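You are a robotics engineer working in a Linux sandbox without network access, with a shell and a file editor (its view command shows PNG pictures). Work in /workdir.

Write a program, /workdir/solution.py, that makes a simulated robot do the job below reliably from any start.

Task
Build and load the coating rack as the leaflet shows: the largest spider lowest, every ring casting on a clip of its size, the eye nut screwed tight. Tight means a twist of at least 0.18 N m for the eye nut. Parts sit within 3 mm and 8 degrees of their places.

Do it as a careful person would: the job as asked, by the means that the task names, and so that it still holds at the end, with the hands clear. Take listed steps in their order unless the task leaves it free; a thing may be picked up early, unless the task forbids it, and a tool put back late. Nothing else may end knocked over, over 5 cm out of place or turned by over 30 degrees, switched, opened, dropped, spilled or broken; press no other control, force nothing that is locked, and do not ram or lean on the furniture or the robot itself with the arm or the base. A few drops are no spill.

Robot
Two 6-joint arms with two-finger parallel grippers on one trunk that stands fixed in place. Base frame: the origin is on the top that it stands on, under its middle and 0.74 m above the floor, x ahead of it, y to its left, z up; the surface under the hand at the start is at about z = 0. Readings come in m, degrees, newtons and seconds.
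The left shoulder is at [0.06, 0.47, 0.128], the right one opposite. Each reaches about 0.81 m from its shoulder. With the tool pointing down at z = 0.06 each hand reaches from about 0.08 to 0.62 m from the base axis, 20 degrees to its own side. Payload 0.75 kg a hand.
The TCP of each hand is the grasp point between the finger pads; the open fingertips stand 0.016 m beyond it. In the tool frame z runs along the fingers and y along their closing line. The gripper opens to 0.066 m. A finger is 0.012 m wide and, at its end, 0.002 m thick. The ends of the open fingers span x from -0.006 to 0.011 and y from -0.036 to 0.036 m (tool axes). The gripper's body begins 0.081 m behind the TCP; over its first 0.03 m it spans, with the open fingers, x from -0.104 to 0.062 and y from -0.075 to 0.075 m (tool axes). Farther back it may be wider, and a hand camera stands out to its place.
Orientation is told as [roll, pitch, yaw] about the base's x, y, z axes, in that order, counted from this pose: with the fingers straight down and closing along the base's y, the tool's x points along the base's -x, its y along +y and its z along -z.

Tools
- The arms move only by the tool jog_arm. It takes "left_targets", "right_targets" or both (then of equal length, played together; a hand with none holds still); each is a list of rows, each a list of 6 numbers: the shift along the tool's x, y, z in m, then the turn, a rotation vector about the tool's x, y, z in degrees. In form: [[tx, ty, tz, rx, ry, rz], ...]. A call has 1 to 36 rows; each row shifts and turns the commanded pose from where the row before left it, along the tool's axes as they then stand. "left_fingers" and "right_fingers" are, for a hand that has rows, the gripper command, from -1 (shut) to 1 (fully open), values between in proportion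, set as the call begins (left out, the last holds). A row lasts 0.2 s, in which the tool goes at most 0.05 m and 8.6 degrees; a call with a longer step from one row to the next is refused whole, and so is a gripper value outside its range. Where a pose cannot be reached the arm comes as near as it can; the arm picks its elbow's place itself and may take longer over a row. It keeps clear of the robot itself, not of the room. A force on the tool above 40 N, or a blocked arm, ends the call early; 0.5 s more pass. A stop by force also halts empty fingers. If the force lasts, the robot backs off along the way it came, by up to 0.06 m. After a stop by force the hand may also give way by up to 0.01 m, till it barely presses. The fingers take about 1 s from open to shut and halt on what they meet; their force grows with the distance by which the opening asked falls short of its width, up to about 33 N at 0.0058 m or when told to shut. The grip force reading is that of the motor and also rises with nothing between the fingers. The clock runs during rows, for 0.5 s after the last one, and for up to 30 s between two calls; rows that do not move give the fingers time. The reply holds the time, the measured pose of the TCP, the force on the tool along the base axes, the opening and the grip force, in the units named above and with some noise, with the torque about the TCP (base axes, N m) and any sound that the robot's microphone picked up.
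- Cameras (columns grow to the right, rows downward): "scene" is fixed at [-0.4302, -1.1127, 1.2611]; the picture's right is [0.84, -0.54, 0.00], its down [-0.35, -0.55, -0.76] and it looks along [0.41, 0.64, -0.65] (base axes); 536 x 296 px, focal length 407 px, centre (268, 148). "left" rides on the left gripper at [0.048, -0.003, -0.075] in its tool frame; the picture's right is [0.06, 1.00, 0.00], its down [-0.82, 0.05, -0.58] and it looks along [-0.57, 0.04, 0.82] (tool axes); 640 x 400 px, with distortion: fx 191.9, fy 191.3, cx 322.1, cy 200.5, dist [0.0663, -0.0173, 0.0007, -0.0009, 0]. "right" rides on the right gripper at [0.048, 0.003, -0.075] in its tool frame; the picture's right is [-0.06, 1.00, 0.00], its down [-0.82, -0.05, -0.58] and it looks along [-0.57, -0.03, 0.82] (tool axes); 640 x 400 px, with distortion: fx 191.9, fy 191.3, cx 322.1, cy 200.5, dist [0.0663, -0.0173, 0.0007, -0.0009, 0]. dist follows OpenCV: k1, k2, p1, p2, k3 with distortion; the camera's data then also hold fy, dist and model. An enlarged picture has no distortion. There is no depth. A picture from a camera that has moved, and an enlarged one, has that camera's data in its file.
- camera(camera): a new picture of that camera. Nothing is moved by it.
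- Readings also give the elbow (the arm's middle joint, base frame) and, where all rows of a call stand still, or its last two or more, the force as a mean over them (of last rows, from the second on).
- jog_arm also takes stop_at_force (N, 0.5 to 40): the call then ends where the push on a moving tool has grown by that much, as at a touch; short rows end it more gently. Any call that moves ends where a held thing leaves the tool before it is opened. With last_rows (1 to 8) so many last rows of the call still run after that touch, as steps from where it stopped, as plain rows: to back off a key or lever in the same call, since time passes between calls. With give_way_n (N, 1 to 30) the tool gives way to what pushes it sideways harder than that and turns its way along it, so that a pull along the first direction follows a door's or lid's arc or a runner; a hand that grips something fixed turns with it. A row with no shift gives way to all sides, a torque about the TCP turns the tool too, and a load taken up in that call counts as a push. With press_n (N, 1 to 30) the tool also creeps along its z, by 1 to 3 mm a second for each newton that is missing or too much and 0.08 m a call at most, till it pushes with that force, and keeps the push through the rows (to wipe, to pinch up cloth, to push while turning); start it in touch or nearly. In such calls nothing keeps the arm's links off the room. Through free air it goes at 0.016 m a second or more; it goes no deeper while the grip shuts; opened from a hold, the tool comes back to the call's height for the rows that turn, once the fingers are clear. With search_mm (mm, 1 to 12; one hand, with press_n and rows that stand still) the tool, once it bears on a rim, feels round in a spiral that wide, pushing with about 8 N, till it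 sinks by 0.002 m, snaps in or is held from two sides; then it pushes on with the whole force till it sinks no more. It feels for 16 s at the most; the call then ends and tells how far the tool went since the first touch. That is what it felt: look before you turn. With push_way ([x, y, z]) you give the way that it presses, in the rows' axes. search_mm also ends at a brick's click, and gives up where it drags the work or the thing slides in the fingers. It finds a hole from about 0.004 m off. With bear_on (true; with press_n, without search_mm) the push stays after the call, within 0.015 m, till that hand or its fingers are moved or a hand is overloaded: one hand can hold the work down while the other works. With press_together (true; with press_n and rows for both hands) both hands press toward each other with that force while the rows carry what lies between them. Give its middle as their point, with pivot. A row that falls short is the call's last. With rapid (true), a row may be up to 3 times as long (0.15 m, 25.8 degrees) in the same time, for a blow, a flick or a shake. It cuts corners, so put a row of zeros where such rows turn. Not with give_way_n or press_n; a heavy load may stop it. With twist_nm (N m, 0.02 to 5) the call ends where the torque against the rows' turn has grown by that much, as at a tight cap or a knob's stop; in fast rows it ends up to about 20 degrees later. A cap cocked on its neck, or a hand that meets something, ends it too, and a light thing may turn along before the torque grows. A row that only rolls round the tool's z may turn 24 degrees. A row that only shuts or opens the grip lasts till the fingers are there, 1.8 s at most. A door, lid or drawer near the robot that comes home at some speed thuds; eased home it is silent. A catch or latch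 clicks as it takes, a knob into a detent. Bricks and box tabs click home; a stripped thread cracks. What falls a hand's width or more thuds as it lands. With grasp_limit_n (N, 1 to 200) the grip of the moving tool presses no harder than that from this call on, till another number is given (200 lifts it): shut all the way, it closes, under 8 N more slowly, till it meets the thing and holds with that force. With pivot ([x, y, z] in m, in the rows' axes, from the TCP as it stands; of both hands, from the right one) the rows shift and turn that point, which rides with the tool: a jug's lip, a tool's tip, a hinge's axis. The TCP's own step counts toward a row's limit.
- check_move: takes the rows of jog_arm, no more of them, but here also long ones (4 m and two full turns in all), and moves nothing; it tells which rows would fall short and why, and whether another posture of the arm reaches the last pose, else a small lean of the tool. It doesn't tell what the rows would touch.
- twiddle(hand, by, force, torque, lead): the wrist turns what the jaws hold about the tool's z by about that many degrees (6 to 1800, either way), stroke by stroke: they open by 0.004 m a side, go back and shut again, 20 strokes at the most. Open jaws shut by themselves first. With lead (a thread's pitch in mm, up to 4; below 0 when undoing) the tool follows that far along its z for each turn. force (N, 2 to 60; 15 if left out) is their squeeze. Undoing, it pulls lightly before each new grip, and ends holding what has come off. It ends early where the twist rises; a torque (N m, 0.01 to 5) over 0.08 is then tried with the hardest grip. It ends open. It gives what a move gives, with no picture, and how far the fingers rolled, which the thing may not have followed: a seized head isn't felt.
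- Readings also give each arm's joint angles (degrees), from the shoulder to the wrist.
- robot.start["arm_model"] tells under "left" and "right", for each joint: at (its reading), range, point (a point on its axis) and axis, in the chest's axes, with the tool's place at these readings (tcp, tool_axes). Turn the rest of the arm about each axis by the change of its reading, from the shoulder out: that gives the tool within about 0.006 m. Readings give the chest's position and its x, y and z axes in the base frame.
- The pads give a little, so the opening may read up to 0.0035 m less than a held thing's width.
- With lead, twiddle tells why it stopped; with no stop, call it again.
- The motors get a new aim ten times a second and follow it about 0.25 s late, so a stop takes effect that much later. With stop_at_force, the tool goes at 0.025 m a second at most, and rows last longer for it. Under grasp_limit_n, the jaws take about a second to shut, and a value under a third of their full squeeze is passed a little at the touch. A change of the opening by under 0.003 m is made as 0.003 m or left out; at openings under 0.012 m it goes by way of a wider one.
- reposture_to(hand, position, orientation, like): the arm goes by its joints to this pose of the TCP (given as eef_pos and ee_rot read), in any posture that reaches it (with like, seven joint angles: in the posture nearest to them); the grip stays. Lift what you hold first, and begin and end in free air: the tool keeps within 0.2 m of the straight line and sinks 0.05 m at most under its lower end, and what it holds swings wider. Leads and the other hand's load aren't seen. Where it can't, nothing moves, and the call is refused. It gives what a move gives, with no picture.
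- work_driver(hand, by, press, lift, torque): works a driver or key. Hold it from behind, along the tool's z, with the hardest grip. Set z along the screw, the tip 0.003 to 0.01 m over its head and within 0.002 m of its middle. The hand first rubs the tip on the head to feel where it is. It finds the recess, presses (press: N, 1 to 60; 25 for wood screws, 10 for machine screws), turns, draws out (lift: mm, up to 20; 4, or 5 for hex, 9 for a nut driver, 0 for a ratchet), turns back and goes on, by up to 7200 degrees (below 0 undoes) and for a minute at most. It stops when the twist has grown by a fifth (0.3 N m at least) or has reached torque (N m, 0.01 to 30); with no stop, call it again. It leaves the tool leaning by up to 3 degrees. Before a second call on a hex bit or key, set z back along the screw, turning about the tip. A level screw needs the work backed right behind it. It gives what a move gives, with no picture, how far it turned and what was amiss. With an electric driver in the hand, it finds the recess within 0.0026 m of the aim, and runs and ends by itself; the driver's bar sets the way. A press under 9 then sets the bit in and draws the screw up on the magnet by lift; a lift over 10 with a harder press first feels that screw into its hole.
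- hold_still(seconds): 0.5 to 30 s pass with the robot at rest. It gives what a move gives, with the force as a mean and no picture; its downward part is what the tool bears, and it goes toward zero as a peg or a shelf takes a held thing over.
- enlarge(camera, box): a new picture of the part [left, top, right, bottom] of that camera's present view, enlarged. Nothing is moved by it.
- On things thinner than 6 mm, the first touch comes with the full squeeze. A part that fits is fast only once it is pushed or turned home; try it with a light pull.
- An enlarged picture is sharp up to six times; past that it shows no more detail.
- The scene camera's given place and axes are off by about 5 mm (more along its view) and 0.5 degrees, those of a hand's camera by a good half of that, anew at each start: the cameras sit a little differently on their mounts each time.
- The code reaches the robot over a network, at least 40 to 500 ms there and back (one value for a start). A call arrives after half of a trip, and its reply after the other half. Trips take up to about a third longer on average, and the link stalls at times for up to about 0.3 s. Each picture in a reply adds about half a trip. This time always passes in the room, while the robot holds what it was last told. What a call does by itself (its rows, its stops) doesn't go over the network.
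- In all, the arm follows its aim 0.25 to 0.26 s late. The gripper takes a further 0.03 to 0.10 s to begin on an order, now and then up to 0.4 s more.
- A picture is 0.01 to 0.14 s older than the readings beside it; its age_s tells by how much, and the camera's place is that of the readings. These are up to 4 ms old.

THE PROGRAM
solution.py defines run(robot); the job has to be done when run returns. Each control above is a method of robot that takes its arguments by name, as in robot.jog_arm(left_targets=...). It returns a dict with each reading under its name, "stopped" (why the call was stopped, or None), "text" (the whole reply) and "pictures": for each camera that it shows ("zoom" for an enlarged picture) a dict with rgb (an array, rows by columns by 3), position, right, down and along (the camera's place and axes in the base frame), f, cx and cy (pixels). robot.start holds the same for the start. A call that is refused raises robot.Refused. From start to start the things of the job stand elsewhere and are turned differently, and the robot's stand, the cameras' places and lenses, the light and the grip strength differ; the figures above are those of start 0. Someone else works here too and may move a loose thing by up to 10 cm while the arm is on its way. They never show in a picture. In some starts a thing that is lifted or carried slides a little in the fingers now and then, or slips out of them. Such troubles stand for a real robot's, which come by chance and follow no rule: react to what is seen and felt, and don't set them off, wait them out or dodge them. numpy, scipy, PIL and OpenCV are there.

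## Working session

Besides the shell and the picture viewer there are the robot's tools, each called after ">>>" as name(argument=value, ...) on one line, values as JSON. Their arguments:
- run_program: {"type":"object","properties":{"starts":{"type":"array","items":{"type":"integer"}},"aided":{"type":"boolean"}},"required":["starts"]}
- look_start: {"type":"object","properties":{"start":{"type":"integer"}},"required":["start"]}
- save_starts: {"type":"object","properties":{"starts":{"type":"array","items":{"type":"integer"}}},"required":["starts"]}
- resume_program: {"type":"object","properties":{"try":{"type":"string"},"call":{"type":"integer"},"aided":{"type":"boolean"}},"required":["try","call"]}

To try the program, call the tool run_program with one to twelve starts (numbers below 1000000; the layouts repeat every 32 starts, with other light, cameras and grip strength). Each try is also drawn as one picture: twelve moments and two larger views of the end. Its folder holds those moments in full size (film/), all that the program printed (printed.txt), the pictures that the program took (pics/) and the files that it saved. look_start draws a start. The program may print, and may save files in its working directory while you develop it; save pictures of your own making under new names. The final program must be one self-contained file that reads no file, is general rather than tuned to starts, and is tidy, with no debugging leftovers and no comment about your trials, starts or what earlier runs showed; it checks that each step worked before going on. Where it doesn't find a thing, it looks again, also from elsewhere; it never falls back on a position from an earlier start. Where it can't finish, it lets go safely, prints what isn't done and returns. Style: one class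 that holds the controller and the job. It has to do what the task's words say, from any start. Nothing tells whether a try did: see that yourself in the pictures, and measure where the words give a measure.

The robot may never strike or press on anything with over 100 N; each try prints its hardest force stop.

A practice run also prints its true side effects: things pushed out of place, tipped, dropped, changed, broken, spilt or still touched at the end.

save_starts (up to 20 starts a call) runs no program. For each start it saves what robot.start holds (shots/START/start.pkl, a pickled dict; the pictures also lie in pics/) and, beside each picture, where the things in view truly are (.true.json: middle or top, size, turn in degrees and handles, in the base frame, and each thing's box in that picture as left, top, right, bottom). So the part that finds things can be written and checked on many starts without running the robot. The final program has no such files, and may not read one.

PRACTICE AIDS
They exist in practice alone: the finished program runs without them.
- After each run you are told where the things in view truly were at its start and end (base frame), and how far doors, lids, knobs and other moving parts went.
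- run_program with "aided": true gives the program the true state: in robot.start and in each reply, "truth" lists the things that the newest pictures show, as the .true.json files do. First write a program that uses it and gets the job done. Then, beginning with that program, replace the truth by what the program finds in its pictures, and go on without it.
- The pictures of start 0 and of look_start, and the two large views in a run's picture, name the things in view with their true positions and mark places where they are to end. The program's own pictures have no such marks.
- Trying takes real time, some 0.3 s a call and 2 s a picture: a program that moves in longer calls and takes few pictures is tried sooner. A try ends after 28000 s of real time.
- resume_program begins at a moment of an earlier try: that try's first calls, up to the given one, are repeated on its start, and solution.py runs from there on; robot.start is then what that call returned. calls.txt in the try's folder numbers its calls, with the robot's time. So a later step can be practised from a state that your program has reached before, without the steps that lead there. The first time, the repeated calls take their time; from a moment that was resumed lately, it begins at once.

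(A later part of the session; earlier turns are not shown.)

```bash
cd /workdir; sed -n 580,1000p solution.py
```

```text
# ---------------------------------------------------------------- the controller and the job

# Spread of the joints' offsets, of their sag and of the camera's seat, and of one look's noise.
ERROR_SPREAD = np.r_[np.array([1, 1.5, 1.5, 3, 3, 3]) * DEG, .001, .02, .03, .15, .15, .001,
                     .003, .003, .004, .01, .01, .01]
LOOK_NOISE = np.repeat([.25 * MM, .08 * DEG], 3)
FINGER_NOISE = np.repeat([.15 * MM, .4 * DEG], 3)
# How far a thing may be from where it is expected: shifts and turns about the room's axes.
ROUGHLY = np.array([.02, .02, .015, .07, .07, .3])
LOOSELY = np.array([.03, .03, .0007, .01, .01, .5])
RESTING = np.array([.01, .01, .0015, .006, .006, .3])
LEANING = np.array([.01, .01, .002, .25, .25, .3])
PROPPED = np.array([.01, .01, .006, .1, .1, .3])
ON_TABLE = np.array([.01, .01, .0001, .002, .002, .3])
ON_POST = np.array([.002, .002, .0015, .02, .02, .2])
IN_FINGERS = np.array([.003, .003, .002, .05, .05, .05])
HOVER, OVER_CLIP, ENTRY = 0.035, 0.03, STUD_TOP + 0.012
# Farther from the camera than this, a thing's place is too unsure.
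CLEAR_SIGHT = 0.62
# How a fallen ring may lie: the height of its middle above the floor there, and its lean.
FALLEN = ([(height * MM, X, 0) for height in (2.5, 8.5, 14.5, 20)]
          + [(10 * MM, axis, lean * DEG) for axis in (X, Y) for lean in (-25, 25)]
          + [(14 * MM, X, lean * DEG) for lean in (-55, 55)])
RELAY_COST, SPIDER_PLAY = 3.0, 2 * DEG
# Small shifts and turns that free a part which catches on the post.
WIGGLES = [np.eye(4)] + [flat(x * MM, y * MM, yaw * DEG) for x, y, yaw in (
    (2, 0, 4), (0, 2, -4), (-2, 0, 4), (0, -2, -4), (0, 0, 0))]
# Where the nut feels for the stud.
SPIRAL = [shift(*1.2 * MM * k ** .5 * np.array([np.cos(1.4 * k), np.sin(1.4 * k)])) for k in range(18)]
# The nut: how high its base stands when it meets the thread, the thread's pitch, how far the
# wrist turns either way, and the twist (N m) to reach, with a margin over the 0.18 asked.
THREAD_START, PITCH, WRIST_RANGE, TIGHT = STUD_TOP - 0.0075, 1.25 * MM, 160 * DEG, 0.24
ON_EYE = shift(z=0.04) @ DOWN
# What is to be found at the start, and later on, when a sleeve may have fallen on its side.
LAID_OUT = {SPIDERS: 3, ('collar',): 1, ('spacer',): 3, NUTS: 1}
STOCK = {('tray',): 1, RINGS: 12, SPIDERS: 3, COLLARS: 1, NUTS: 1, SPACERS: 3}
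RINGS_BY_SIZE = {(kind,): 4 for kind in RINGS}
SEARCH_PLACES = {
    'left': ((.28, .28), (.18, .15), (.42, .40), (.30, .0), (.45, .1), (.15, .4), (.3, .6)),
    'right': ((.30, -.15), (.47, -.35), (.18, -.42), (.62, -.28), (.46, .0), (.33, -.5), (.15, -.1),
              (.55, -.6), (.3, .1))}


class RackBuilder:
    """Drives both arms, keeps track of the things on the table and does the job.

    A step that fails raises RuntimeError; the step above it tries again or gives up.
    """

    def __init__(self, robot):
        self.robot = robot
        self.reply = robot.start
        self.aim = {hand: self.reading(hand) for hand in HANDS}
        self.aim_unsure = dict.fromkeys(HANDS, True)
        self.lag_learned = {hand: np.zeros((3, 6)) for hand in HANDS}
        self.errors = {hand: np.zeros(18) for hand in HANDS}
        self.lens = {hand: robot.start['pictures'][hand] for hand in HANDS}
        self.told_mount = {hand: inv(self.reading(hand)) @ self.told_camera(self.lens[hand])
                           for hand in HANDS}
        self.held = dict.fromkeys(HANDS)
        self.stand, self.things, self.sightings = None, [], []
        self.last_seen, self.failed_ways = [], []
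        self.nut_tight = False
        self.random = np.random.default_rng(1)

    # ------------------------------------------------------------ where the arms are

    def reading(self, hand):
        pose = shift(*self.reply[hand + '_eef_pos'])
        pose[:3, :3] = Rotation.from_euler('xyz', self.reply[hand + '_ee_rot'], degrees=True).as_matrix()
        return pose @ DOWN

    @staticmethod
    def told_camera(picture):
        return from_axes(picture['position'], [picture[axis] for axis in ('right', 'down', 'along')])

    def joints(self, hand):
        return solve_joints(hand, self.reading(hand))

    def joint_errors(self, hand, q):
        return self.errors[hand][:6] + self.errors[hand][6:12] * gravity_levers(hand, q)

    def tool(self, hand, q=None):
        """Where the tool truly is at these (or the present) joint readings."""
        q = self.joints(hand) if q is None else q
        return chain(hand, q + self.joint_errors(hand, q))[0]

    def joints_for(self, hand, pose):
        q = solve_joints(hand, leaned(hand, pose))
        return np.clip(q - self.joint_errors(hand, q - self.joint_errors(hand, q)), JOINT_LOW, JOINT_HIGH)

    def mount(self, hand):
        return MOUNT[hand] @ from_twist(self.errors[hand][12:])

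    def opening(self, hand):
        return self.reply[hand + '_gripper_width']

    def bearing(self, hand):
        """Whether the hand presses on something, beyond what the joints' friction feigns."""
        return self.reply[hand + '_wrist_force'][2] > 10

    # ------------------------------------------------------------ moving

    def lag(self, hand, q, way):
        """Command minus reading while each joint slides `way` (-1, 1), or rests mid-play (0)."""
        out = norm(wrist_of(hand, chain(hand, q)[0])[:2])
        level = np.sin(q[1] + q[2])
        low = np.array([-.12, .39 - 4.85 * out, -.8 * level, -.13, -.16, -.12]) * DEG
        high = np.array([.12, .34 - 1.55 * out, -.1 * level, .13, .16, .12]) * DEG
        low, high = low + self.lag_learned[hand][-1], high + self.lag_learned[hand][1]
        return (high + low) / 2 + way * (high - low) / 2

    def drive(self, hand, commands, pace=1.0, rest=3, **options):
        """Sends the arm through these joint commands; False if something stopped it."""
        rows = []
        for q in commands:
            target = chain(hand, q)[0]
            way = to_twist(inv(self.aim[hand]) @ target)
            count = int(max(norm(way[:3]) / .035, norm(way[3:]) / (7.5 * DEG)) / pace) + 1
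            for left in range(count, 0, -1):
                step = to_twist(inv(self.aim[hand]) @ target) / left
                self.aim[hand] = self.aim[hand] @ from_twist(step)
                rows.append(np.r_[step[:3], step[3:] / DEG].tolist())
        rows += [[0.0] * 6] * rest
        for first in range(0, len(rows), 36):
            self.reply = self.robot.jog_arm(**{hand + '_targets': rows[first:first + 36]}, **options)
            if self.reply['stopped'] or 'out of reach' in self.reply['text']:
                self.lose_aim(hand)
                return False
        return True

    def lose_aim(self, hand):
        q = self.joints(hand)
        self.aim[hand] = chain(hand, q + self.lag(hand, q, 0))[0]
        self.aim_unsure[hand] = True

    def aim_at(self, hand, q):
        """Gives the arm a joint command close to its present one. Unlike rows, this is absolute."""
        aim = chain(hand, q)[0]
        try:
            self.reply = self.robot.reposture_to(
                hand=hand, position=aim[:3, 3].tolist(), like=(np.insert(q, 2, 0) / DEG).tolist(),
                orientation=Rotation.from_matrix((aim @ DOWN)[:3, :3]).as_euler('xyz', True).tolist())
        except self.robot.Refused:
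            return self.drive(hand, [q])
        self.aim[hand], self.aim_unsure[hand] = aim, False
        if self.reply['stopped']:
            self.lose_aim(hand)
        return not self.reply['stopped']

    def follow(self, hand, path, **options):
        """Takes the joint readings along this path, with the friction's lag made up for."""
        path = [self.joints(hand)] + list(path)
        ways = [np.clip((b - a) / (.1 * DEG), -1, 1) for a, b in zip(path, path[1:])]
        commands = [q + self.lag(hand, q, way) for q, way in zip(path, ways[:1] + ways)]
        return self.drive(hand, commands, **options)

    def straight(self, hand, start, goal, step=.02):
        way = to_twist(inv(start) @ goal)
        count = int(max(norm(way[:3]) / step, norm(way[3:]) / (6 * DEG))) + 1
        return [self.joints_for(hand, start @ from_twist(way * k / count)) for k in range(1, count + 1)]

    def glide(self, hand, goal, pace=.4, **options):
        return self.follow(hand, self.straight(hand, self.tool(hand), goal, .03 * pace), pace=pace,
                           **options)

    def rise(self, hand, height, pace=.5):
        return self.glide(hand, shift(z=height) @ self.tool(hand), pace)

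    def settle(self, hand, goal, within=.5 * MM, tries=8):
        """Nudges the joints that are off, and learns their play, until the tool is at the goal."""
        wanted, extra = self.joints_for(hand, goal), np.zeros((3, 6))
        effect = jacobian(hand, wanted) * np.array([1, 1, .7, .07, .07, .07])[:, None]
        damped = np.linalg.solve(effect.T @ effect + .02 ** 2 * np.eye(6), effect.T @ effect)
        for count in range(tries):
            q = self.joints(hand)
            if norm(effect @ (wanted - q)) < within * (1 + count / 8):
                return True
            if self.bearing(hand):
                return False
            step = damped @ (wanted - q)
            way = np.sign(step).astype(int) * (norm(effect, axis=0) * np.abs(step) > .4 * within)
            target = q + step * np.abs(way)
            if not self.aim_at(hand, target + self.lag(hand, q, way) + extra[way, range(6)]):
                return False
            short = np.clip(target - self.joints(hand), -.3 * DEG, .3 * DEG)
            for side in (-1, 1):
                extra[side] += .3 * short * (way == side)
                learned = self.lag_learned[hand][side] + .2 * short * (way == side)
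                self.lag_learned[hand][side] = np.clip(learned, -.8 * DEG, .8 * DEG)
        if norm(effect @ (wanted - self.joints(hand))) < 3 * within:
            return True
        self.lag_learned[hand] /= 2
        return False

    def obstacles(self, *besides):
        walls = [WALLS + (*self.stand.pose[:3, 3], 0)] if self.stand else []
        return np.vstack([MAST] + walls + [moved_balls(thing.shape.balls, thing.pose)
                                           for thing in self.all_but(*besides, *self.held.values())])

    def room_to_pass(self, hand, pose, balls):
        gap = room_around(hand, pose, self.opening(hand), balls)
        thing = self.held[hand]
        if thing:
            load = moved_balls(thing.shape.balls, pose @ thing.grip)
            gap = min(gap, np.min(cdist(load[:, :3], balls[:, :3]) - balls[:, 3] - load[:, 3:]))
        return gap

    def travel(self, hand, goal):
        """Up, across at the lowest height that clears everything known, and down to the goal."""
        if self.aim_unsure[hand] and self.tool(hand)[2, 3] > .06:
            self.aim_at(hand, solve_joints(hand, self.aim[hand]))
        start, balls, best = self.tool(hand), self.obstacles(), (-np.inf, None)
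        for swing_delay, height in itertools.product((1, .4, 2.5), (.07, .12, .17, .21, .25, .3, .35)):
            ends = [shift(z=max(0, height - end[2, 3])) @ end for end in (start, goal)]
            up, down = self.straight(hand, start, ends[0]), self.straight(hand, goal, ends[1])[::-1]
            count = int(np.abs((down[0] - up[-1]) * (1.8, 1.8, 1.3, 1, 1, 1)).max() / (7 * DEG)) + 2
            shares = np.linspace(0, 1, 2 * count - 1)[:, None] ** (swing_delay, 1, 1, 1, 1, 1)
            across = up[-1] + shares * (down[0] - up[-1])
            poses = [self.tool(hand, q) for q in across]
            gap = min(min(self.room_to_pass(hand, pose, balls), pose[2, 3] - .03) for pose in poses)
            if gap > best[0] + MM:
                best = (gap, up + list(across[2::2]) + down[1:] + [self.joints_for(hand, goal)])
            if gap > .02:
                break
        if not self.follow(hand, best[1], rest=4):
            raise RuntimeError(f'the {hand} arm was stopped on its way')

    def park(self, hand):
        goal = flat(.25, SHOULDER[hand][1], z=.27) @ DOWN
        if norm(self.tool(hand)[:3, 3] - goal[:3, 3]) > .05:
            self.travel(hand, goal)

    def set_fingers(self, hand, opening):
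        command = float(np.clip(2 * opening / FULL_OPENING - 1, -1, 1))
        self.drive(hand, [], rest=2, **{hand + '_fingers': command})

    # ------------------------------------------------------------ seeing

    def camera(self, picture):
        return self.tool(picture['hand'], picture['q']) @ self.mount(picture['hand'])

    def photograph(self, hand, points=None, margin=0.0):
        """A picture by the hand's camera, enlarged on these points if there are any."""
        if points is None:
            picture = self.robot.camera(camera=hand)['pictures'][hand]
        else:
            seen = carried(inv(self.tool(hand) @ self.mount(hand)), points)
            uv = np.clip(project(self.lens[hand], seen), 0, (640, 400))
            border = 3 + margin * self.lens[hand]['f'] / max(np.median(seen[:, 2]), .05)
            half = np.clip(np.max((np.ptp(uv, axis=0) / 2 + border) / (1.6, 1)), 34, 200) * np.array([1.6, 1])
            middle = np.clip((uv.min(0) + uv.max(0)) / 2, half, (640, 400) - half)
            box = np.r_[middle - half, middle + half].round().astype(int).tolist()
            picture = self.robot.enlarge(camera=hand, box=box)['pictures']['zoom']
        q = solve_joints(hand, self.told_camera(picture) @ inv(self.told_mount[hand]))
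        return dict(picture, hand=hand, q=q, image=channels(picture['rgb']),
                    opening=self.opening(hand))

    def close_up(self, hand, thing, margin):
        return self.photograph(hand, carried(self.pose_of(thing), thing.shape.edges[:, :3]), margin)

    def pose_of(self, thing):
        for hand in HANDS:
            if self.held[hand] is thing:
                return self.tool(hand) @ thing.grip
        return thing.pose

    def visible_edges(self, picture, thing, pose):
        hand, camera = picture['hand'], self.camera(picture)
        outline = edge_pixels(picture, inv(camera) @ pose, thing.shape.edges)
        points = carried(pose, outline.points)
        others = [moved_balls(other.shape.balls, self.pose_of(other)) for other in self.things
                  if other is not thing and other.kind not in ('tray', 'leaflet')
                  and not (thing.kind == 'post' and other.kind == 'stand')]
        own = moved_balls(thing.shape.balls, pose) * (1, 1, 1, .85)
        in_tool = carried(self.mount(hand) @ inv(camera), points)
        hidden = (behind_balls(points, camera[:3, 3], np.vstack([own] + others))
                  | behind_fingers(in_tool, self.mount(hand)[:3, 3], picture['opening']))
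        return thing.shape.edges[in_frame(picture, outline.uv) & ~hidden]

    def measure(self, picture, thing, spread, radius=0.0, yaws=(0.0,), pose=None):
        """Fits a thing's outline near its expected pose; the fit's share says how well it holds."""
        camera, shape = self.camera(picture), thing.shape
        pose = self.pose_of(thing) if pose is None else pose
        if thing.kind in NUTS:
            picture = shrunk(picture, min(1.0, norm(camera[:3, 3] - pose[:3, 3]) / picture['f'] / NUT_PIXEL))
        if thing.kind in RINGS + ('spacer',) and thing is self.held[picture['hand']]:
            picture = paled(picture)
        edges = self.visible_edges(picture, thing, pose)
        if len(edges) > 5 and (radius or len(yaws) > 1):
            centre = carried(pose, shape.height / 2 * Z)
            pose = best_on_grid(picture, camera, edges, pose, centre, radius, yaws, shape.step)
            edges = self.visible_edges(picture, thing, pose)
        if len(edges) < max(6, .2 * len(shape.edges)):
            return SimpleNamespace(pose=pose, share=0.0, count=0)
        to_room = np.kron(np.eye(2), pose[:3, :3]) / spread[:, None]
        fit = fit_outline(picture, inv(camera) @ pose, edges, to_room.T @ to_room,
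                          1.3 * shape.step, (1.1 if thing.kind in NUTS else .6) * MM)
        fit.pose = camera @ fit.seen
        return fit

    @staticmethod
    def yaws_for(shape, span=np.pi):
        if not shape.symmetry:
            return (0.0,)
        span = min(span, np.pi / shape.symmetry)
        return np.linspace(-span, span, 2 * int(span * shape.radius / shape.step / 1.6) + 3)

    def on_tray(self, points, margin=0.0):
        inside = np.zeros(points.shape[:-1], bool)
        for tray in self.all_of('tray'):
            inside |= np.all(np.abs(carried(inv(tray.pose), points)[..., :2]) < TRAY_HALF + margin, axis=-1)
        return inside

    def blobs(self, picture, shape, floor):
        """Places at the floor's height where a patch of the shape's colour and size stands out."""
        radius, height = shape.blob
        cell, hand, camera = max(2 * MM, radius / 8), picture['hand'], self.camera(picture)
        middle = self.stand.pose[1, 3] if self.stand else 0
        x, y = np.meshgrid(np.arange(.0, .73, cell), np.arange(-.7, .7, cell) + middle)
        grid = np.dstack([x, y, np.full_like(x, floor + height)])
        seen = carried(inv(camera), grid)
        uv = project(picture, seen)
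        clear = in_frame(picture, uv) & ~behind_fingers(
            carried(self.mount(hand), seen), self.mount(hand)[:3, 3], picture['opening'])
        clear &= (self.on_tray(grid) == (floor > 0)) & (norm(seen, axis=2) < CLEAR_SIGHT)
        colour = grey_closing(pixels_at(picture['image'], uv) @ shape.colour, int(1.3 * radius / cell))
        means = []
        for sigma in np.array([.6, 1.3]) * radius / cell:
            weight = cv2.GaussianBlur(clear * 1.0, (0, 0), sigma)
            means.append(cv2.GaussianBlur(colour * clear, (0, 0), sigma) / (weight + 1e-6))
        contrast = (means[0] - means[1]) * clear
        peaks = (contrast == maximum_filter(contrast, int(2.5 * radius / cell))) & (contrast > 2.5)
        return grid[peaks][np.argsort(-contrast[peaks])]

    def explained(self, picture, place, kinds):
        """Whether a known thing lies at this place or hides it. A ring that is looked for by its
        size may lie on a loose ring of another size, and a spider on the stand's base."""
        under = set(RINGS) - set(kinds) if kinds[0] in RINGS else ('stand',) if kinds == SPIDERS else ()
        skipped = self.loose(under) + self.all_of('tray')
        balls = self.obstacles(*skipped)
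        middles = [self.middle(thing) for thing in self.all_but(*skipped) if thing.shape.grasps]
        return (behind_balls(place[None], self.camera(picture)[:3, 3], balls * (1, 1, 1, 1.3))[0]
                or np.min(norm(balls[:, :3] - place, axis=1) - balls[:, 3]) < 4 * MM
                or any(norm(middle - place) < .015 for middle in middles))

    @staticmethod
    def new_thing(kind, pose):
        return SimpleNamespace(kind=kind, shape=SHAPES[kind], pose=pose, grip=None, fitted=False)

    def middle(self, thing):
        return carried(self.pose_of(thing), thing.shape.height / 2 * Z)

    def placed(self, picture, kind, place, height, pose):
        """A thing, turned like this pose, whose middle is at this height on the sight line to a place."""
        sight, shape = place - self.camera(picture)[:3, 3], SHAPES[kind]
        middle = place + sight * (height - place[2]) / sight[2]
        return self.new_thing(kind, shift(*middle - carried(pose, shape.height / 2 * Z)) @ pose)

    def likeness(self, picture, thing, *search):
        """Fits a supposed thing to the picture, and tells how well that went."""
        fit = self.measure(picture, thing, *search)
        thing.pose = fit.pose
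        return fit.share * min(1, fit.count / len(thing.shape.edges) / .55)

    def identify(self, picture, kinds, place, floor, spread):
        """Which of these kinds best explains what the picture shows at a place. A spider may also lie
        propped up on something."""
        rests, candidates = [(floor, spread, 0)], []
        if kinds == SPIDERS:
            rests.append((10 * MM, PROPPED, .07))
        for kind, (floor, spread, doubt) in itertools.product(kinds, rests):
            shape = SHAPES[kind]
            height = floor + carried(shape.rest, shape.height / 2 * Z)[2]
            thing = self.placed(picture, kind, place, height, shape.rest)
            share = self.likeness(picture, thing, spread, 5.5 * shape.step, self.yaws_for(shape))
            candidates.append((share - doubt, thing))
        return max(candidates, key=lambda candidate: candidate[0])

    def identify_fallen(self, picture, kinds, ring):
        """The same for a ring that may lie between the tray's ribs, on another ring, or leaning."""
        place, candidates = self.middle(ring), []
        floor = TRAY_FLOOR * self.on_tray(place, 2 * MM)
        for kind, way_round, (height, axis, lean) in itertools.product(kinds, (0, np.pi), FALLEN):
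            pose = turn(Z, yaw_of(ring.pose) + way_round) @ turn(axis, lean)
            thing = self.placed(picture, kind, place, floor + height, pose)
            share = self.likeness(picture, thing, LEANING if lean else LOOSELY, .008, self.yaws_for(thing.shape, .2))
            if not lean or thing.pose[2, 2] < np.cos(11 * DEG):
                candidates.append((share - .07 * bool(lean), thing))
        return max(candidates, key=lambda candidate: candidate[0])

    def all_of(self, *kinds):
        return [thing for thing in self.things if thing.kind in kinds]

    def all_but(self, *things):
        return [thing for thing in self.things if not any(thing is other for other in things)]

    def overlook(self, hand, place):
        """Goes to where the camera sees this part of the table from high above."""
        self.park(OTHER[hand])
        out = np.array([np.clip(place[0] - .05, .2, .34), min(place[1], .45)]) - SHOULDER[hand][:2]
        eye = SHOULDER[hand][:2] + unit(out) * np.clip(norm(out), .22, .38)
        self.travel(hand, facing(np.r_[eye, .40], np.r_[place, 0], 0))
        if not self.held[hand] and self.opening(hand) < FULL_OPENING - 2 * MM:
            self.set_fingers(hand, FULL_OPENING)

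    def scan(self, hand, wanted, spread):
        """Adds what the camera now shows of the wanted things: {kinds that look alike: number}.
        Rings wait for the tray, which tells how high they lie; fallen ones are tried last."""
        picture, doubtful = self.photograph(hand), []

        def accept(kinds, share, thing):
            if share > .74 and not self.explained(picture, self.middle(thing), kinds):
                self.things.append(thing)
                return True
            return False

        for kinds, number in wanted.items():
            for floor in (RING_ON_TRAY, 0) * len(self.all_of('tray')) if kinds[0] in RINGS else (0,):
                places, misses = self.blobs(picture, SHAPES[kinds[len(kinds) // 2]], floor), 0
                for place in places:
```

```bash
cd /workdir; sed -n 1000,1400p solution.py
```

```text
                for place in places:
                    if len(self.all_of(*kinds)) >= number or misses > 5:
                        break
                    if self.explained(picture, place, kinds):
                        continue
                    share, thing = self.identify(picture, kinds, place, floor, spread)
                    if share > .55:
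                        close = self.close_up(hand, thing, .015)
                        share, thing = self.identify(close, kinds, self.middle(thing), floor, spread)
                        if kinds[0] in RINGS and .4 < share <= .74:
                            doubtful.append((kinds, close, thing))
                    misses += not accept(kinds, share, thing)
        for kinds, close, ring in doubtful:
            missing = [kind for kind in kinds if len(self.all_of(kind)) < 4]
            if missing:
                accept(kinds, *self.identify_fallen(close, missing, ring))

    def search(self, hands, wanted, first=(), spread=LOOSELY):
        """Looks over the table, from more and more places, until all wanted things are known."""
        views = [(self.nearer_hand(place), place) for place in first]
        for hand, place in views + [(hand, place) for hand in hands for place in SEARCH_PLACES[hand]]:
            wanted = {kinds: n for kinds, n in wanted.items() if len(self.all_of(*kinds)) < n}
            if not wanted:
                return
            self.overlook(hand, place + self.random.normal(0, .015, 2))
            self.scan(hand, wanted, spread)
        for kinds, number in wanted.items():
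            if len(self.all_of(*kinds)) < number:
                raise RuntimeError(f'could not find every {" or ".join(kinds)}')

    def find_leaflet(self, hand):
        """The leaflet's board stands behind the work, where the gripper's body could meet it."""
        behind = self.stand.pose[:2, 3] + (.2, 0)
        for side in (0, .12, -.12):
            self.overlook(hand, behind + (0, side))
            leaflet = self.new_thing('leaflet', flat(*behind))
            fit = self.measure(self.photograph(hand), leaflet, LOOSELY, .3, np.linspace(-.4, .4, 17))
            if fit.share > .7 and fit.count > .55 * len(leaflet.shape.edges):
                leaflet.pose = fit.pose
                self.things.append(leaflet)
                return
        raise RuntimeError('could not find the leaflet')

    def find_post_turn(self, hand):
        """Turns the stand's frame to the flats of its square post, as several close looks show them."""
        flange, turns = carried(self.stand.pose, FLANGE_TOP * Z), []

        def awkwardness(pose):
            sight = carried(pose, MOUNT[hand][:3, 3]) - flange
            return norm(sight) + .4 * abs(np.arcsin(unit(sight)[2]) - 58 * DEG)

        for pose in sorted(self.viewpoints(hand, self.stand, 80), key=awkwardness)[:10]:
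            self.travel(hand, pose)
            post = self.new_thing('post', self.stand.pose)
            fit = self.measure(self.close_up(hand, post, .006), post, ON_POST, .004, self.yaws_for(post.shape))
            if fit.share > .7 and fit.count > .5 * len(post.shape.edges):
                turns.append(np.exp(4j * yaw_of(fit.pose)))
                agreeing = [other for other in turns if abs(other - turns[-1]) < 4 * 3 * DEG]
                if len(agreeing) >= 3:
                    self.stand.pose = flat(*flange[:2], np.angle(sum(agreeing)) / 4)
                    return
        raise RuntimeError('could not see how the post is turned')

    # ------------------------------------------------------------ calibration

    def sighting_model(self, hand, q, pose):
        """How the errors (18), the thing's place (3) and a look's noise show in its seen pose."""
        tool = np.eye(4) if q is None else self.tool(hand, q)
        camera, back = tool @ self.mount(hand), np.kron(np.eye(2), pose[:3, :3].T)
        axes, lever = camera[:3, :3].T, pose[:3, 3] - camera[:3, 3]
        seat = -back @ np.vstack([np.hstack([axes, 0 * axes]), np.hstack([np.cross(axes, lever), axes])]).T
        joints, sag, noise = np.zeros((6, 6)), np.zeros((6, 6)), np.diag(FINGER_NOISE)
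        if q is not None:
            joints = -back @ jacobian(hand, q + self.joint_errors(hand, q), pose[:3, 3])
            sag, noise = joints * gravity_levers(hand, q), seat * LOOK_NOISE
        return inv(camera) @ pose, np.hstack([joints, sag, seat]), back[:, (0, 1, 5)], noise @ noise.T

    def solve_errors(self):
        """Least squares over all sightings, for both arms' errors and the fixtures' places.
        Returns the information matrix."""
        fixtures = [thing for thing in self.things if thing.kind in ('stand', 'tray')]
        for thing in fixtures:
            thing.pose = flat(*thing.pose[:2, 3], yaw_of(thing.pose))
        spread = np.r_[ERROR_SPREAD, ERROR_SPREAD, np.ones(3 * len(fixtures))]
        for softness in (1e4, 1e3, 100, 30):
            information = np.diag(spread ** -2)
            pull = -information[:, :36] @ np.concatenate([self.errors[hand] for hand in HANDS])
            for hand, q, thing, fit in self.sightings:
                seen, errors, place, noise = self.sighting_model(hand, q, thing.pose if thing else np.eye(4))
                rows = np.zeros((6, len(spread)))
                rows[:, 18 * HANDS.index(hand):][:, :18] = errors
                if thing:
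                    rows[:, 36 + 3 * [t is thing for t in fixtures].index(True):][:, :3] = place
                blur = inv(np.eye(6) + fit.information @ noise)
                miss = to_twist(inv(fit.seen) @ seen)
                weight = 1 / (1 + miss @ blur @ fit.information @ miss / softness)
                information += weight * rows.T @ blur @ fit.information @ rows
                pull += weight * rows.T @ blur @ (fit.pull - fit.information @ miss)
            step = np.linalg.solve(information, pull)
            for k, hand in enumerate(HANDS):
                self.errors[hand] += step[18 * k:18 * k + 18]
            for thing, (x, y, yaw) in zip(fixtures, step[36:].reshape(-1, 3)):
                thing.pose = shift(x, y) @ thing.pose @ turn(Z, yaw)
        return information

    def sight_fingers(self, hand):
        """The fingers' edges against the far wall show how the camera sits on the gripper."""
        self.travel(hand, flat(.45, .94 * SHOULDER[hand][1], z=.37) @ turn(Y, -55 * DEG) @ DOWN)
        for opening in (.025, FULL_OPENING):
            self.set_fingers(hand, opening)
            edges = finger_edges(self.opening(hand))
            picture = self.photograph(hand, carried(self.tool(hand), edges[:, :3]), .008)
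            seen = inv(self.mount(hand))
            edges = edges[in_frame(picture, edge_pixels(picture, seen, edges).uv)]
            fit = fit_outline(picture, seen, edges, np.diag(np.repeat([.006, .02], 3) ** -2), .007)
            if fit.share > .75:
                self.sightings.append((hand, None, None, fit))
                self.solve_errors()

    def sight_fixture(self, hand, thing, rough=False):
        picture = self.close_up(hand, thing, .06 if rough else .02)
        fit = self.measure(picture, thing, ROUGHLY, .06 if rough else .018, self.yaws_for(thing.shape, .1))
        if fit.share > .65 and fit.count > .35 * len(thing.shape.edges):
            self.sightings.append((hand, picture['q'], thing, fit))
            return True
        return False

    def viewpoints(self, hand, thing, number):
        """Random safe poses from which the hand's camera sees a fixture."""
        balls, poses = self.obstacles(), []
        for _ in range(40 * number):
            eye = self.random.uniform((.1, -.3, .2), (.4, .3, .42)) + thing.pose[1, 3] * Y
            target = thing.pose[:3, 3] + self.random.normal(0, .025, 3) + .03 * Z
            pose = facing(eye, target, self.random.uniform(-np.pi, np.pi))
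            if (reach_left(hand, pose) > .015 and pose[2, 2] < -.7 and .1 < pose[0, 3] < .4
                    and pose[1, 3] * SENSE[hand] < .1 and abs(pose[1, 3]) < .55
                    and room_around(hand, pose, FULL_OPENING, balls) > .04):
                poses.append(pose)
            if len(poses) == number:
                break
        return poses

    def calibrate(self, hand, fixtures, looks):
        """Looks at the fixtures from the poses that tell most about the arm's errors."""
        self.park(OTHER[hand])
        views = [(thing, pose) for thing in fixtures for pose in self.viewpoints(hand, thing, 60)]
        own, done = slice(18 * HANDS.index(hand), 18 * HANDS.index(hand) + 18), 0
        for _ in range(2 * looks):
            unsure = inv(self.solve_errors())[own, own]
            if done == looks:
                return

            def gain(view):
                q = solve_joints(hand, view[1])
                _, errors, _, noise = self.sighting_model(hand, q, view[0].pose)
                noise = noise + np.diag(np.array([.0002, .0002, .0005, .002, .002, 1]) ** 2)
                told = np.linalg.slogdet(np.eye(6) + inv(noise) @ errors @ unsure @ errors.T)[1]
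                way = np.abs(q - self.joints(hand)).max()
                return told - way * (6 if done < 2 else .3)

            thing, pose = views.pop(int(np.argmax([gain(view) for view in views])))
            self.travel(hand, pose)
            done += self.sight_fixture(hand, thing, rough=done < 3)
        raise RuntimeError(f'could not calibrate the {hand} arm')

    def nearer_hand(self, place=None):
        """The hand on the side of this place, or of the rack."""
        return 'left' if (self.stand.pose[:2, 3] if place is None else place)[1] > 0 else 'right'

    @staticmethod
    def persist(step, *arguments, **options):
        """Does a step, up to three times if it fails."""
        for _ in range(2):
            try:
                return step(*arguments, **options)
            except RuntimeError as trouble:
                print(f'Trying again: {trouble}.')
        return step(*arguments, **options)

    def survey(self):
        """Calibrates both arms and finds everything that the job needs."""
        for hand in HANDS:
            self.persist(self.travel, hand, shift(z=max(0, .26 - self.tool(hand)[2, 3])) @ self.tool(hand))
            self.persist(self.park, hand)
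        for hand, kind in (('right', 'stand'), ('left', 'tray')):
            self.persist(self.sight_fingers, hand)
            self.persist(self.search, [hand], {(kind,): 1}, spread=ROUGHLY)
            self.stand = self.things[0]
            self.sight_fixture(hand, self.things[-1], rough=True)
            self.persist(self.calibrate, hand, self.all_of('stand', 'tray'), 9)
        self.persist(self.search, HANDS, {RINGS: 12}, [self.things[-1].pose[:2, 3]])
        self.persist(self.find_leaflet, self.nearer_hand())
        self.persist(self.find_post_turn, self.nearer_hand())
        self.persist(self.search, HANDS[::-1], LAID_OUT)

    # ------------------------------------------------------------ planning

    @staticmethod
    def tool_on(pose, grasp):
        """The tool's pose for a grasp; on a floor it is raised as far as the fingertips need."""
        tool = pose @ grasp.pose
        if pose[2, 3] > TRAY_FLOOR + 4 * MM:
            return tool
        return shift(z=max(0, pose[2, 3] + .7 * MM - carried(tool, FINGERTIP_CORNERS)[:, 2].min())) @ tool

    @staticmethod
    def strain(hand, pose, height, opening, balls):
        """How awkward it is to come down on this pose from a height above it; inf if it can't be done.
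        A tilt that brings the camera low counts too, for it spoils the view."""
        poses = (pose, shift(z=height) @ pose)
        reach = min(reach_left(hand, pose) for pose in poses)
        if reach < 4 * MM:
            return np.inf
        room = min(room_around(hand, pose, opening, balls) for pose in poses)
        if room < 3 * MM:
            return np.inf
        camera_low = max(0, -np.arcsin(pose[2, 0]) - 5 * DEG)
        return 2 * np.exp(-reach / .025) + 6 * np.exp(-room / .007) + (camera_low / (19 * DEG)) ** 2

    def ways_to(self, thing, goals, grasps, balls):
        """The ways in which a hand can have the thing at one of the goals, the easiest first.
        grasps: {(hand, index): cost so far}."""
        ways = []
        for (hand, index), cost in grasps.items():
            grasp = thing.shape.grasps[index]
            for goal in goals:
                pose = self.tool_on(goal.pose, grasp)
                strain = self.strain(hand, pose, goal.height, grasp.opening, balls)
                if strain < np.inf:
                    ways.append(SimpleNamespace(cost=cost + goal.cost + strain, thing=thing, hand=hand,
                                                index=index, grasp=grasp, goal=goal))
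        return sorted(ways, key=lambda way: way.cost)

    @staticmethod
    def goal(pose, height=HOVER, cost=0.0, seat=None):
        """Where a thing is let go, from how high it comes down, and its seat in the rack, if any."""
        return SimpleNamespace(pose=pose, height=height, cost=cost, seat=seat)

    def all_grasps(self, thing):
        """Each hand's grasps with their costs; one is dearer if a grasp like it has just failed."""
        def dislike(hand, grasp):
            return sum(1.5 * np.exp(-norm(way.grasp.pose - grasp.pose) ** 2 / .3) for way in self.failed_ways
                       if way.hand == hand and way.thing.kind == thing.kind)

        return {(hand, k): grasp.cost + dislike(hand, grasp)
                for hand in HANDS for k, grasp in enumerate(thing.shape.grasps)}

    @staticmethod
    def cheapest(ways, number):
        grasps = {}
        for way in ways:
            if sum(hand == way.hand for hand, _ in grasps) < number:
                grasps.setdefault((way.hand, way.index), way.cost)
        return grasps

    def free_spots(self, shape, balls, number):
        """Random places on the bare table, away from the rack, where such a thing could be set down."""
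        spots = []
        for _ in range(30 * number):
            pose = flat(*self.random.uniform((.16, -.5, -np.pi), (.41, .5, np.pi))) @ shape.rest
            load = moved_balls(shape.balls, pose)
            if (apart(pose, self.stand.pose) > .14 + shape.radius / 2
                    and all(apart(pose, shift(*base)) > .12 + shape.radius for base in SHOULDER.values())
                    and np.min(cdist(load[:, :3], balls[:, :3]) - balls[:, 3] - load[:, 3:]) > .025):
                spots.append(self.goal(pose))
            if len(spots) == number:
                break
        return spots

    def on_the_way(self, thing, seats, balls, number):
        """Free spots as goals, each with the cost of going on from there to one of the seats."""
        puts = self.cheapest(self.ways_to(thing, seats, self.all_grasps(thing), balls), 10)
        spots = self.free_spots(thing.shape, balls, number)
        for spot in spots:
            onward = self.ways_to(thing, [spot], puts, balls)
            spot.cost = RELAY_COST + (onward[0].cost if onward else 30 + 10 * abs(spot.pose[1, 3]))
        return spots

    def covered(self, ring):
        """Whether another loose ring lies over this one."""
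        own = moved_balls(ring.shape.balls, ring.pose)
        for other in self.loose(RINGS):
            balls = moved_balls(other.shape.balls, other.pose)
            under, over = np.nonzero(cdist(own[:, :2], balls[:, :2]) < own[0, 3] + balls[0, 3] - 2 * MM)
            if other is not ring and np.sum(balls[over, 2] - own[under, 2]) > 0:
                return True
        return False

    def ways_to_pick(self, thing, balls):
        if thing.kind in RINGS and self.covered(thing):
            return []
        return self.ways_to(thing, [self.goal(thing.pose)], self.all_grasps(thing), balls)

    def plan(self, things, seats):
        """The easiest move of one of these things to a seat, or else to a spot on the way there, if any."""
        things = [thing for thing in things if thing.kind not in STOOD_UP] or things[:1]
        if things[0].kind in STOOD_UP:
            upright, balls = self.new_thing(STOOD_UP[things[0].kind], None), self.obstacles(things[0])
            seats = [self.goal(spot.pose @ NEARLY_UPRIGHT, cost=spot.cost)
                     for spot in self.on_the_way(upright, seats, balls, 150)]
        direct, picks = [], []
        for thing in things:
            balls = self.obstacles(thing)
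            own = self.ways_to_pick(thing, balls)
            picks, direct = picks + own, direct + self.ways_to(thing, seats, self.cheapest(own, 100), balls)
        best = min(direct, key=lambda way: way.cost, default=None)
        if picks and (best is None or best.cost > RELAY_COST + min(seat.cost for seat in seats) + 1):
            thing = min(picks, key=lambda way: way.cost).thing
            balls, own = self.obstacles(thing), [way for way in picks if way.thing is thing]
            spots = self.on_the_way(thing, seats, balls, 150)
            best = min(direct + self.ways_to(thing, spots, self.cheapest(own, 10), balls),
                       key=lambda way: way.cost, default=None)
        return best

    def obstacles_later(self, thing):
        return np.vstack([self.obstacles(thing), moved_balls(RACK_ROOM, self.stand.pose)])

    def way_aside(self, things):
        """A move of the first of these things that a hand can take to a free spot, if any."""
        for thing in things:
            picks, later = self.ways_to_pick(thing, self.obstacles(thing)), self.obstacles_later(thing)
            spots = self.on_the_way(thing, self.post_seats(thing.kind, POST_TOP), later, 150) if picks else []
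            for way in self.ways_to(thing, spots, self.cheapest(picks, 10), later):
                return way
        return None

    def next_move(self, kinds, seats):
        """First out of the way goes what the growing rack would hem in, then comes a thing of these
        kinds (one that is perched high before the others), and failing that a neighbour that blocks it."""
        def gap(other):
            return min(apart(other.pose, thing.pose) for thing in things) - other.shape.radius

        things, others = self.loose(kinds), self.loose(set(PARTS) - set(kinds))
        perched = [thing for thing in things if thing.pose[2, 3] > RING_ON_TRAY + 3 * MM]
        hemmed_in = [other for other in others if apart(other.pose, self.stand.pose) < .22 and not self.ways_to(
            other, [self.goal(other.pose)], self.all_grasps(other), self.obstacles_later(other))]
        return (self.way_aside(hemmed_in) or perched and self.plan(perched, seats) or self.plan(things, seats)
                or self.way_aside(sorted((other for other in others if gap(other) < .05), key=gap)))

    def post_seats(self, kind, height):
        """Where a part may be let go on the post: at its seat, or a short slide above it."""
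        turns = np.arange(12) * 30 * DEG
        if kind in SPIDERS:
            turns = (np.arange(4) * 90 + SIZES[kind.split()[0]][2]) * DEG
        slides = [slide for slide in (.001, .012, .025, .04) if height + slide < POST_TOP - .005] or [.001]
        seats = [self.stand.pose @ flat(0, 0, yaw, height) for yaw in turns]
        return [self.goal(shift(z=slide) @ seat, ENTRY - height - slide, 20 * slide, seat)
                for seat in seats for slide in slides]

    @staticmethod
    def clip_seat(spider, arm, pose=None):
        """The place of the ring on this arm, with the spider at its own or at the given pose."""
        reach = SIZES[spider.kind.split()[0]][1] * MM
        return (spider.pose if pose is None else pose) @ turn(Z, arm * np.pi / 2) @ shift(reach, 0, RING_ON_ARM)

    # ------------------------------------------------------------ keeping track of things

    def sight(self, hand, thing, spread, radius=.006, span=.12, picture=None, share=.62):
        """The thing's pose, measured anew near the expected one; None if it isn't there."""
        picture = picture or self.close_up(hand, thing, radius + 3 * MM)
        fit = self.measure(picture, thing, spread, radius, self.yaws_for(thing.shape, span))
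        return fit.pose if fit.share > share and fit.count >= 12 else None

    def sight_among(self, hand, thing, poses, otherwise=None):
        """The thing's pose, near whichever of these poses the picture bears out best, if any."""
        picture = self.photograph(hand, np.vstack([carried(pose, thing.shape.edges[:, :3]) for pose in poses]), .005)
        fits = [self.measure(picture, thing, 2 * IN_FINGERS, .003, pose=pose) for pose in poses]
        best = max(fits, key=lambda fit: fit.share * min(1, fit.count / len(thing.shape.edges) / .4))
        return best.pose if best.share > .72 and best.count >= 12 else otherwise

    def best_views(self, hand, thing):
        """Poses from which the hand's camera sees much of a thing on the rack from nearby."""
        def worth(pose):
            view = dict(self.lens[hand], hand=hand, q=self.joints_for(hand, pose), opening=self.opening(hand))
            share = len(self.visible_edges(view, thing, thing.pose)) / len(thing.shape.edges)
            return share - 2 * norm(self.camera(view)[:3, 3] - thing.pose[:3, 3])

        return sorted(self.viewpoints(hand, thing, 60), key=worth, reverse=True)[:3]

    def forget(self, thing):
        """Has the thing looked for anew; with a ring, also the tray and the other loose rings."""
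        trays, rings = (self.all_of('tray'), self.loose(RINGS)) if thing.kind in RINGS else ([], [])
        self.things = self.all_but(thing, *trays, *rings)
        self.last_seen = [lost.pose[:2, 3] for lost in trays + [thing]]

    def take_stock(self, kinds):
        """Looks for what has been lost from sight. As one part may hide another, only the lack of a
        thing of these kinds holds up the work."""
        if not self.last_seen and self.loose(kinds):
            return
        first, self.last_seen = self.last_seen, []
        hand = self.nearer_hand(*first[-1:])
        for wanted in (STOCK, STOCK | RINGS_BY_SIZE, STOCK | RINGS_BY_SIZE):
            try:
                self.search((hand, OTHER[hand]), wanted, first)
            except RuntimeError as trouble:
                print(f'While looking: {trouble}.')
            if self.loose(kinds):
                return
        raise RuntimeError(f'no further {kinds[0]} is to be found')
```

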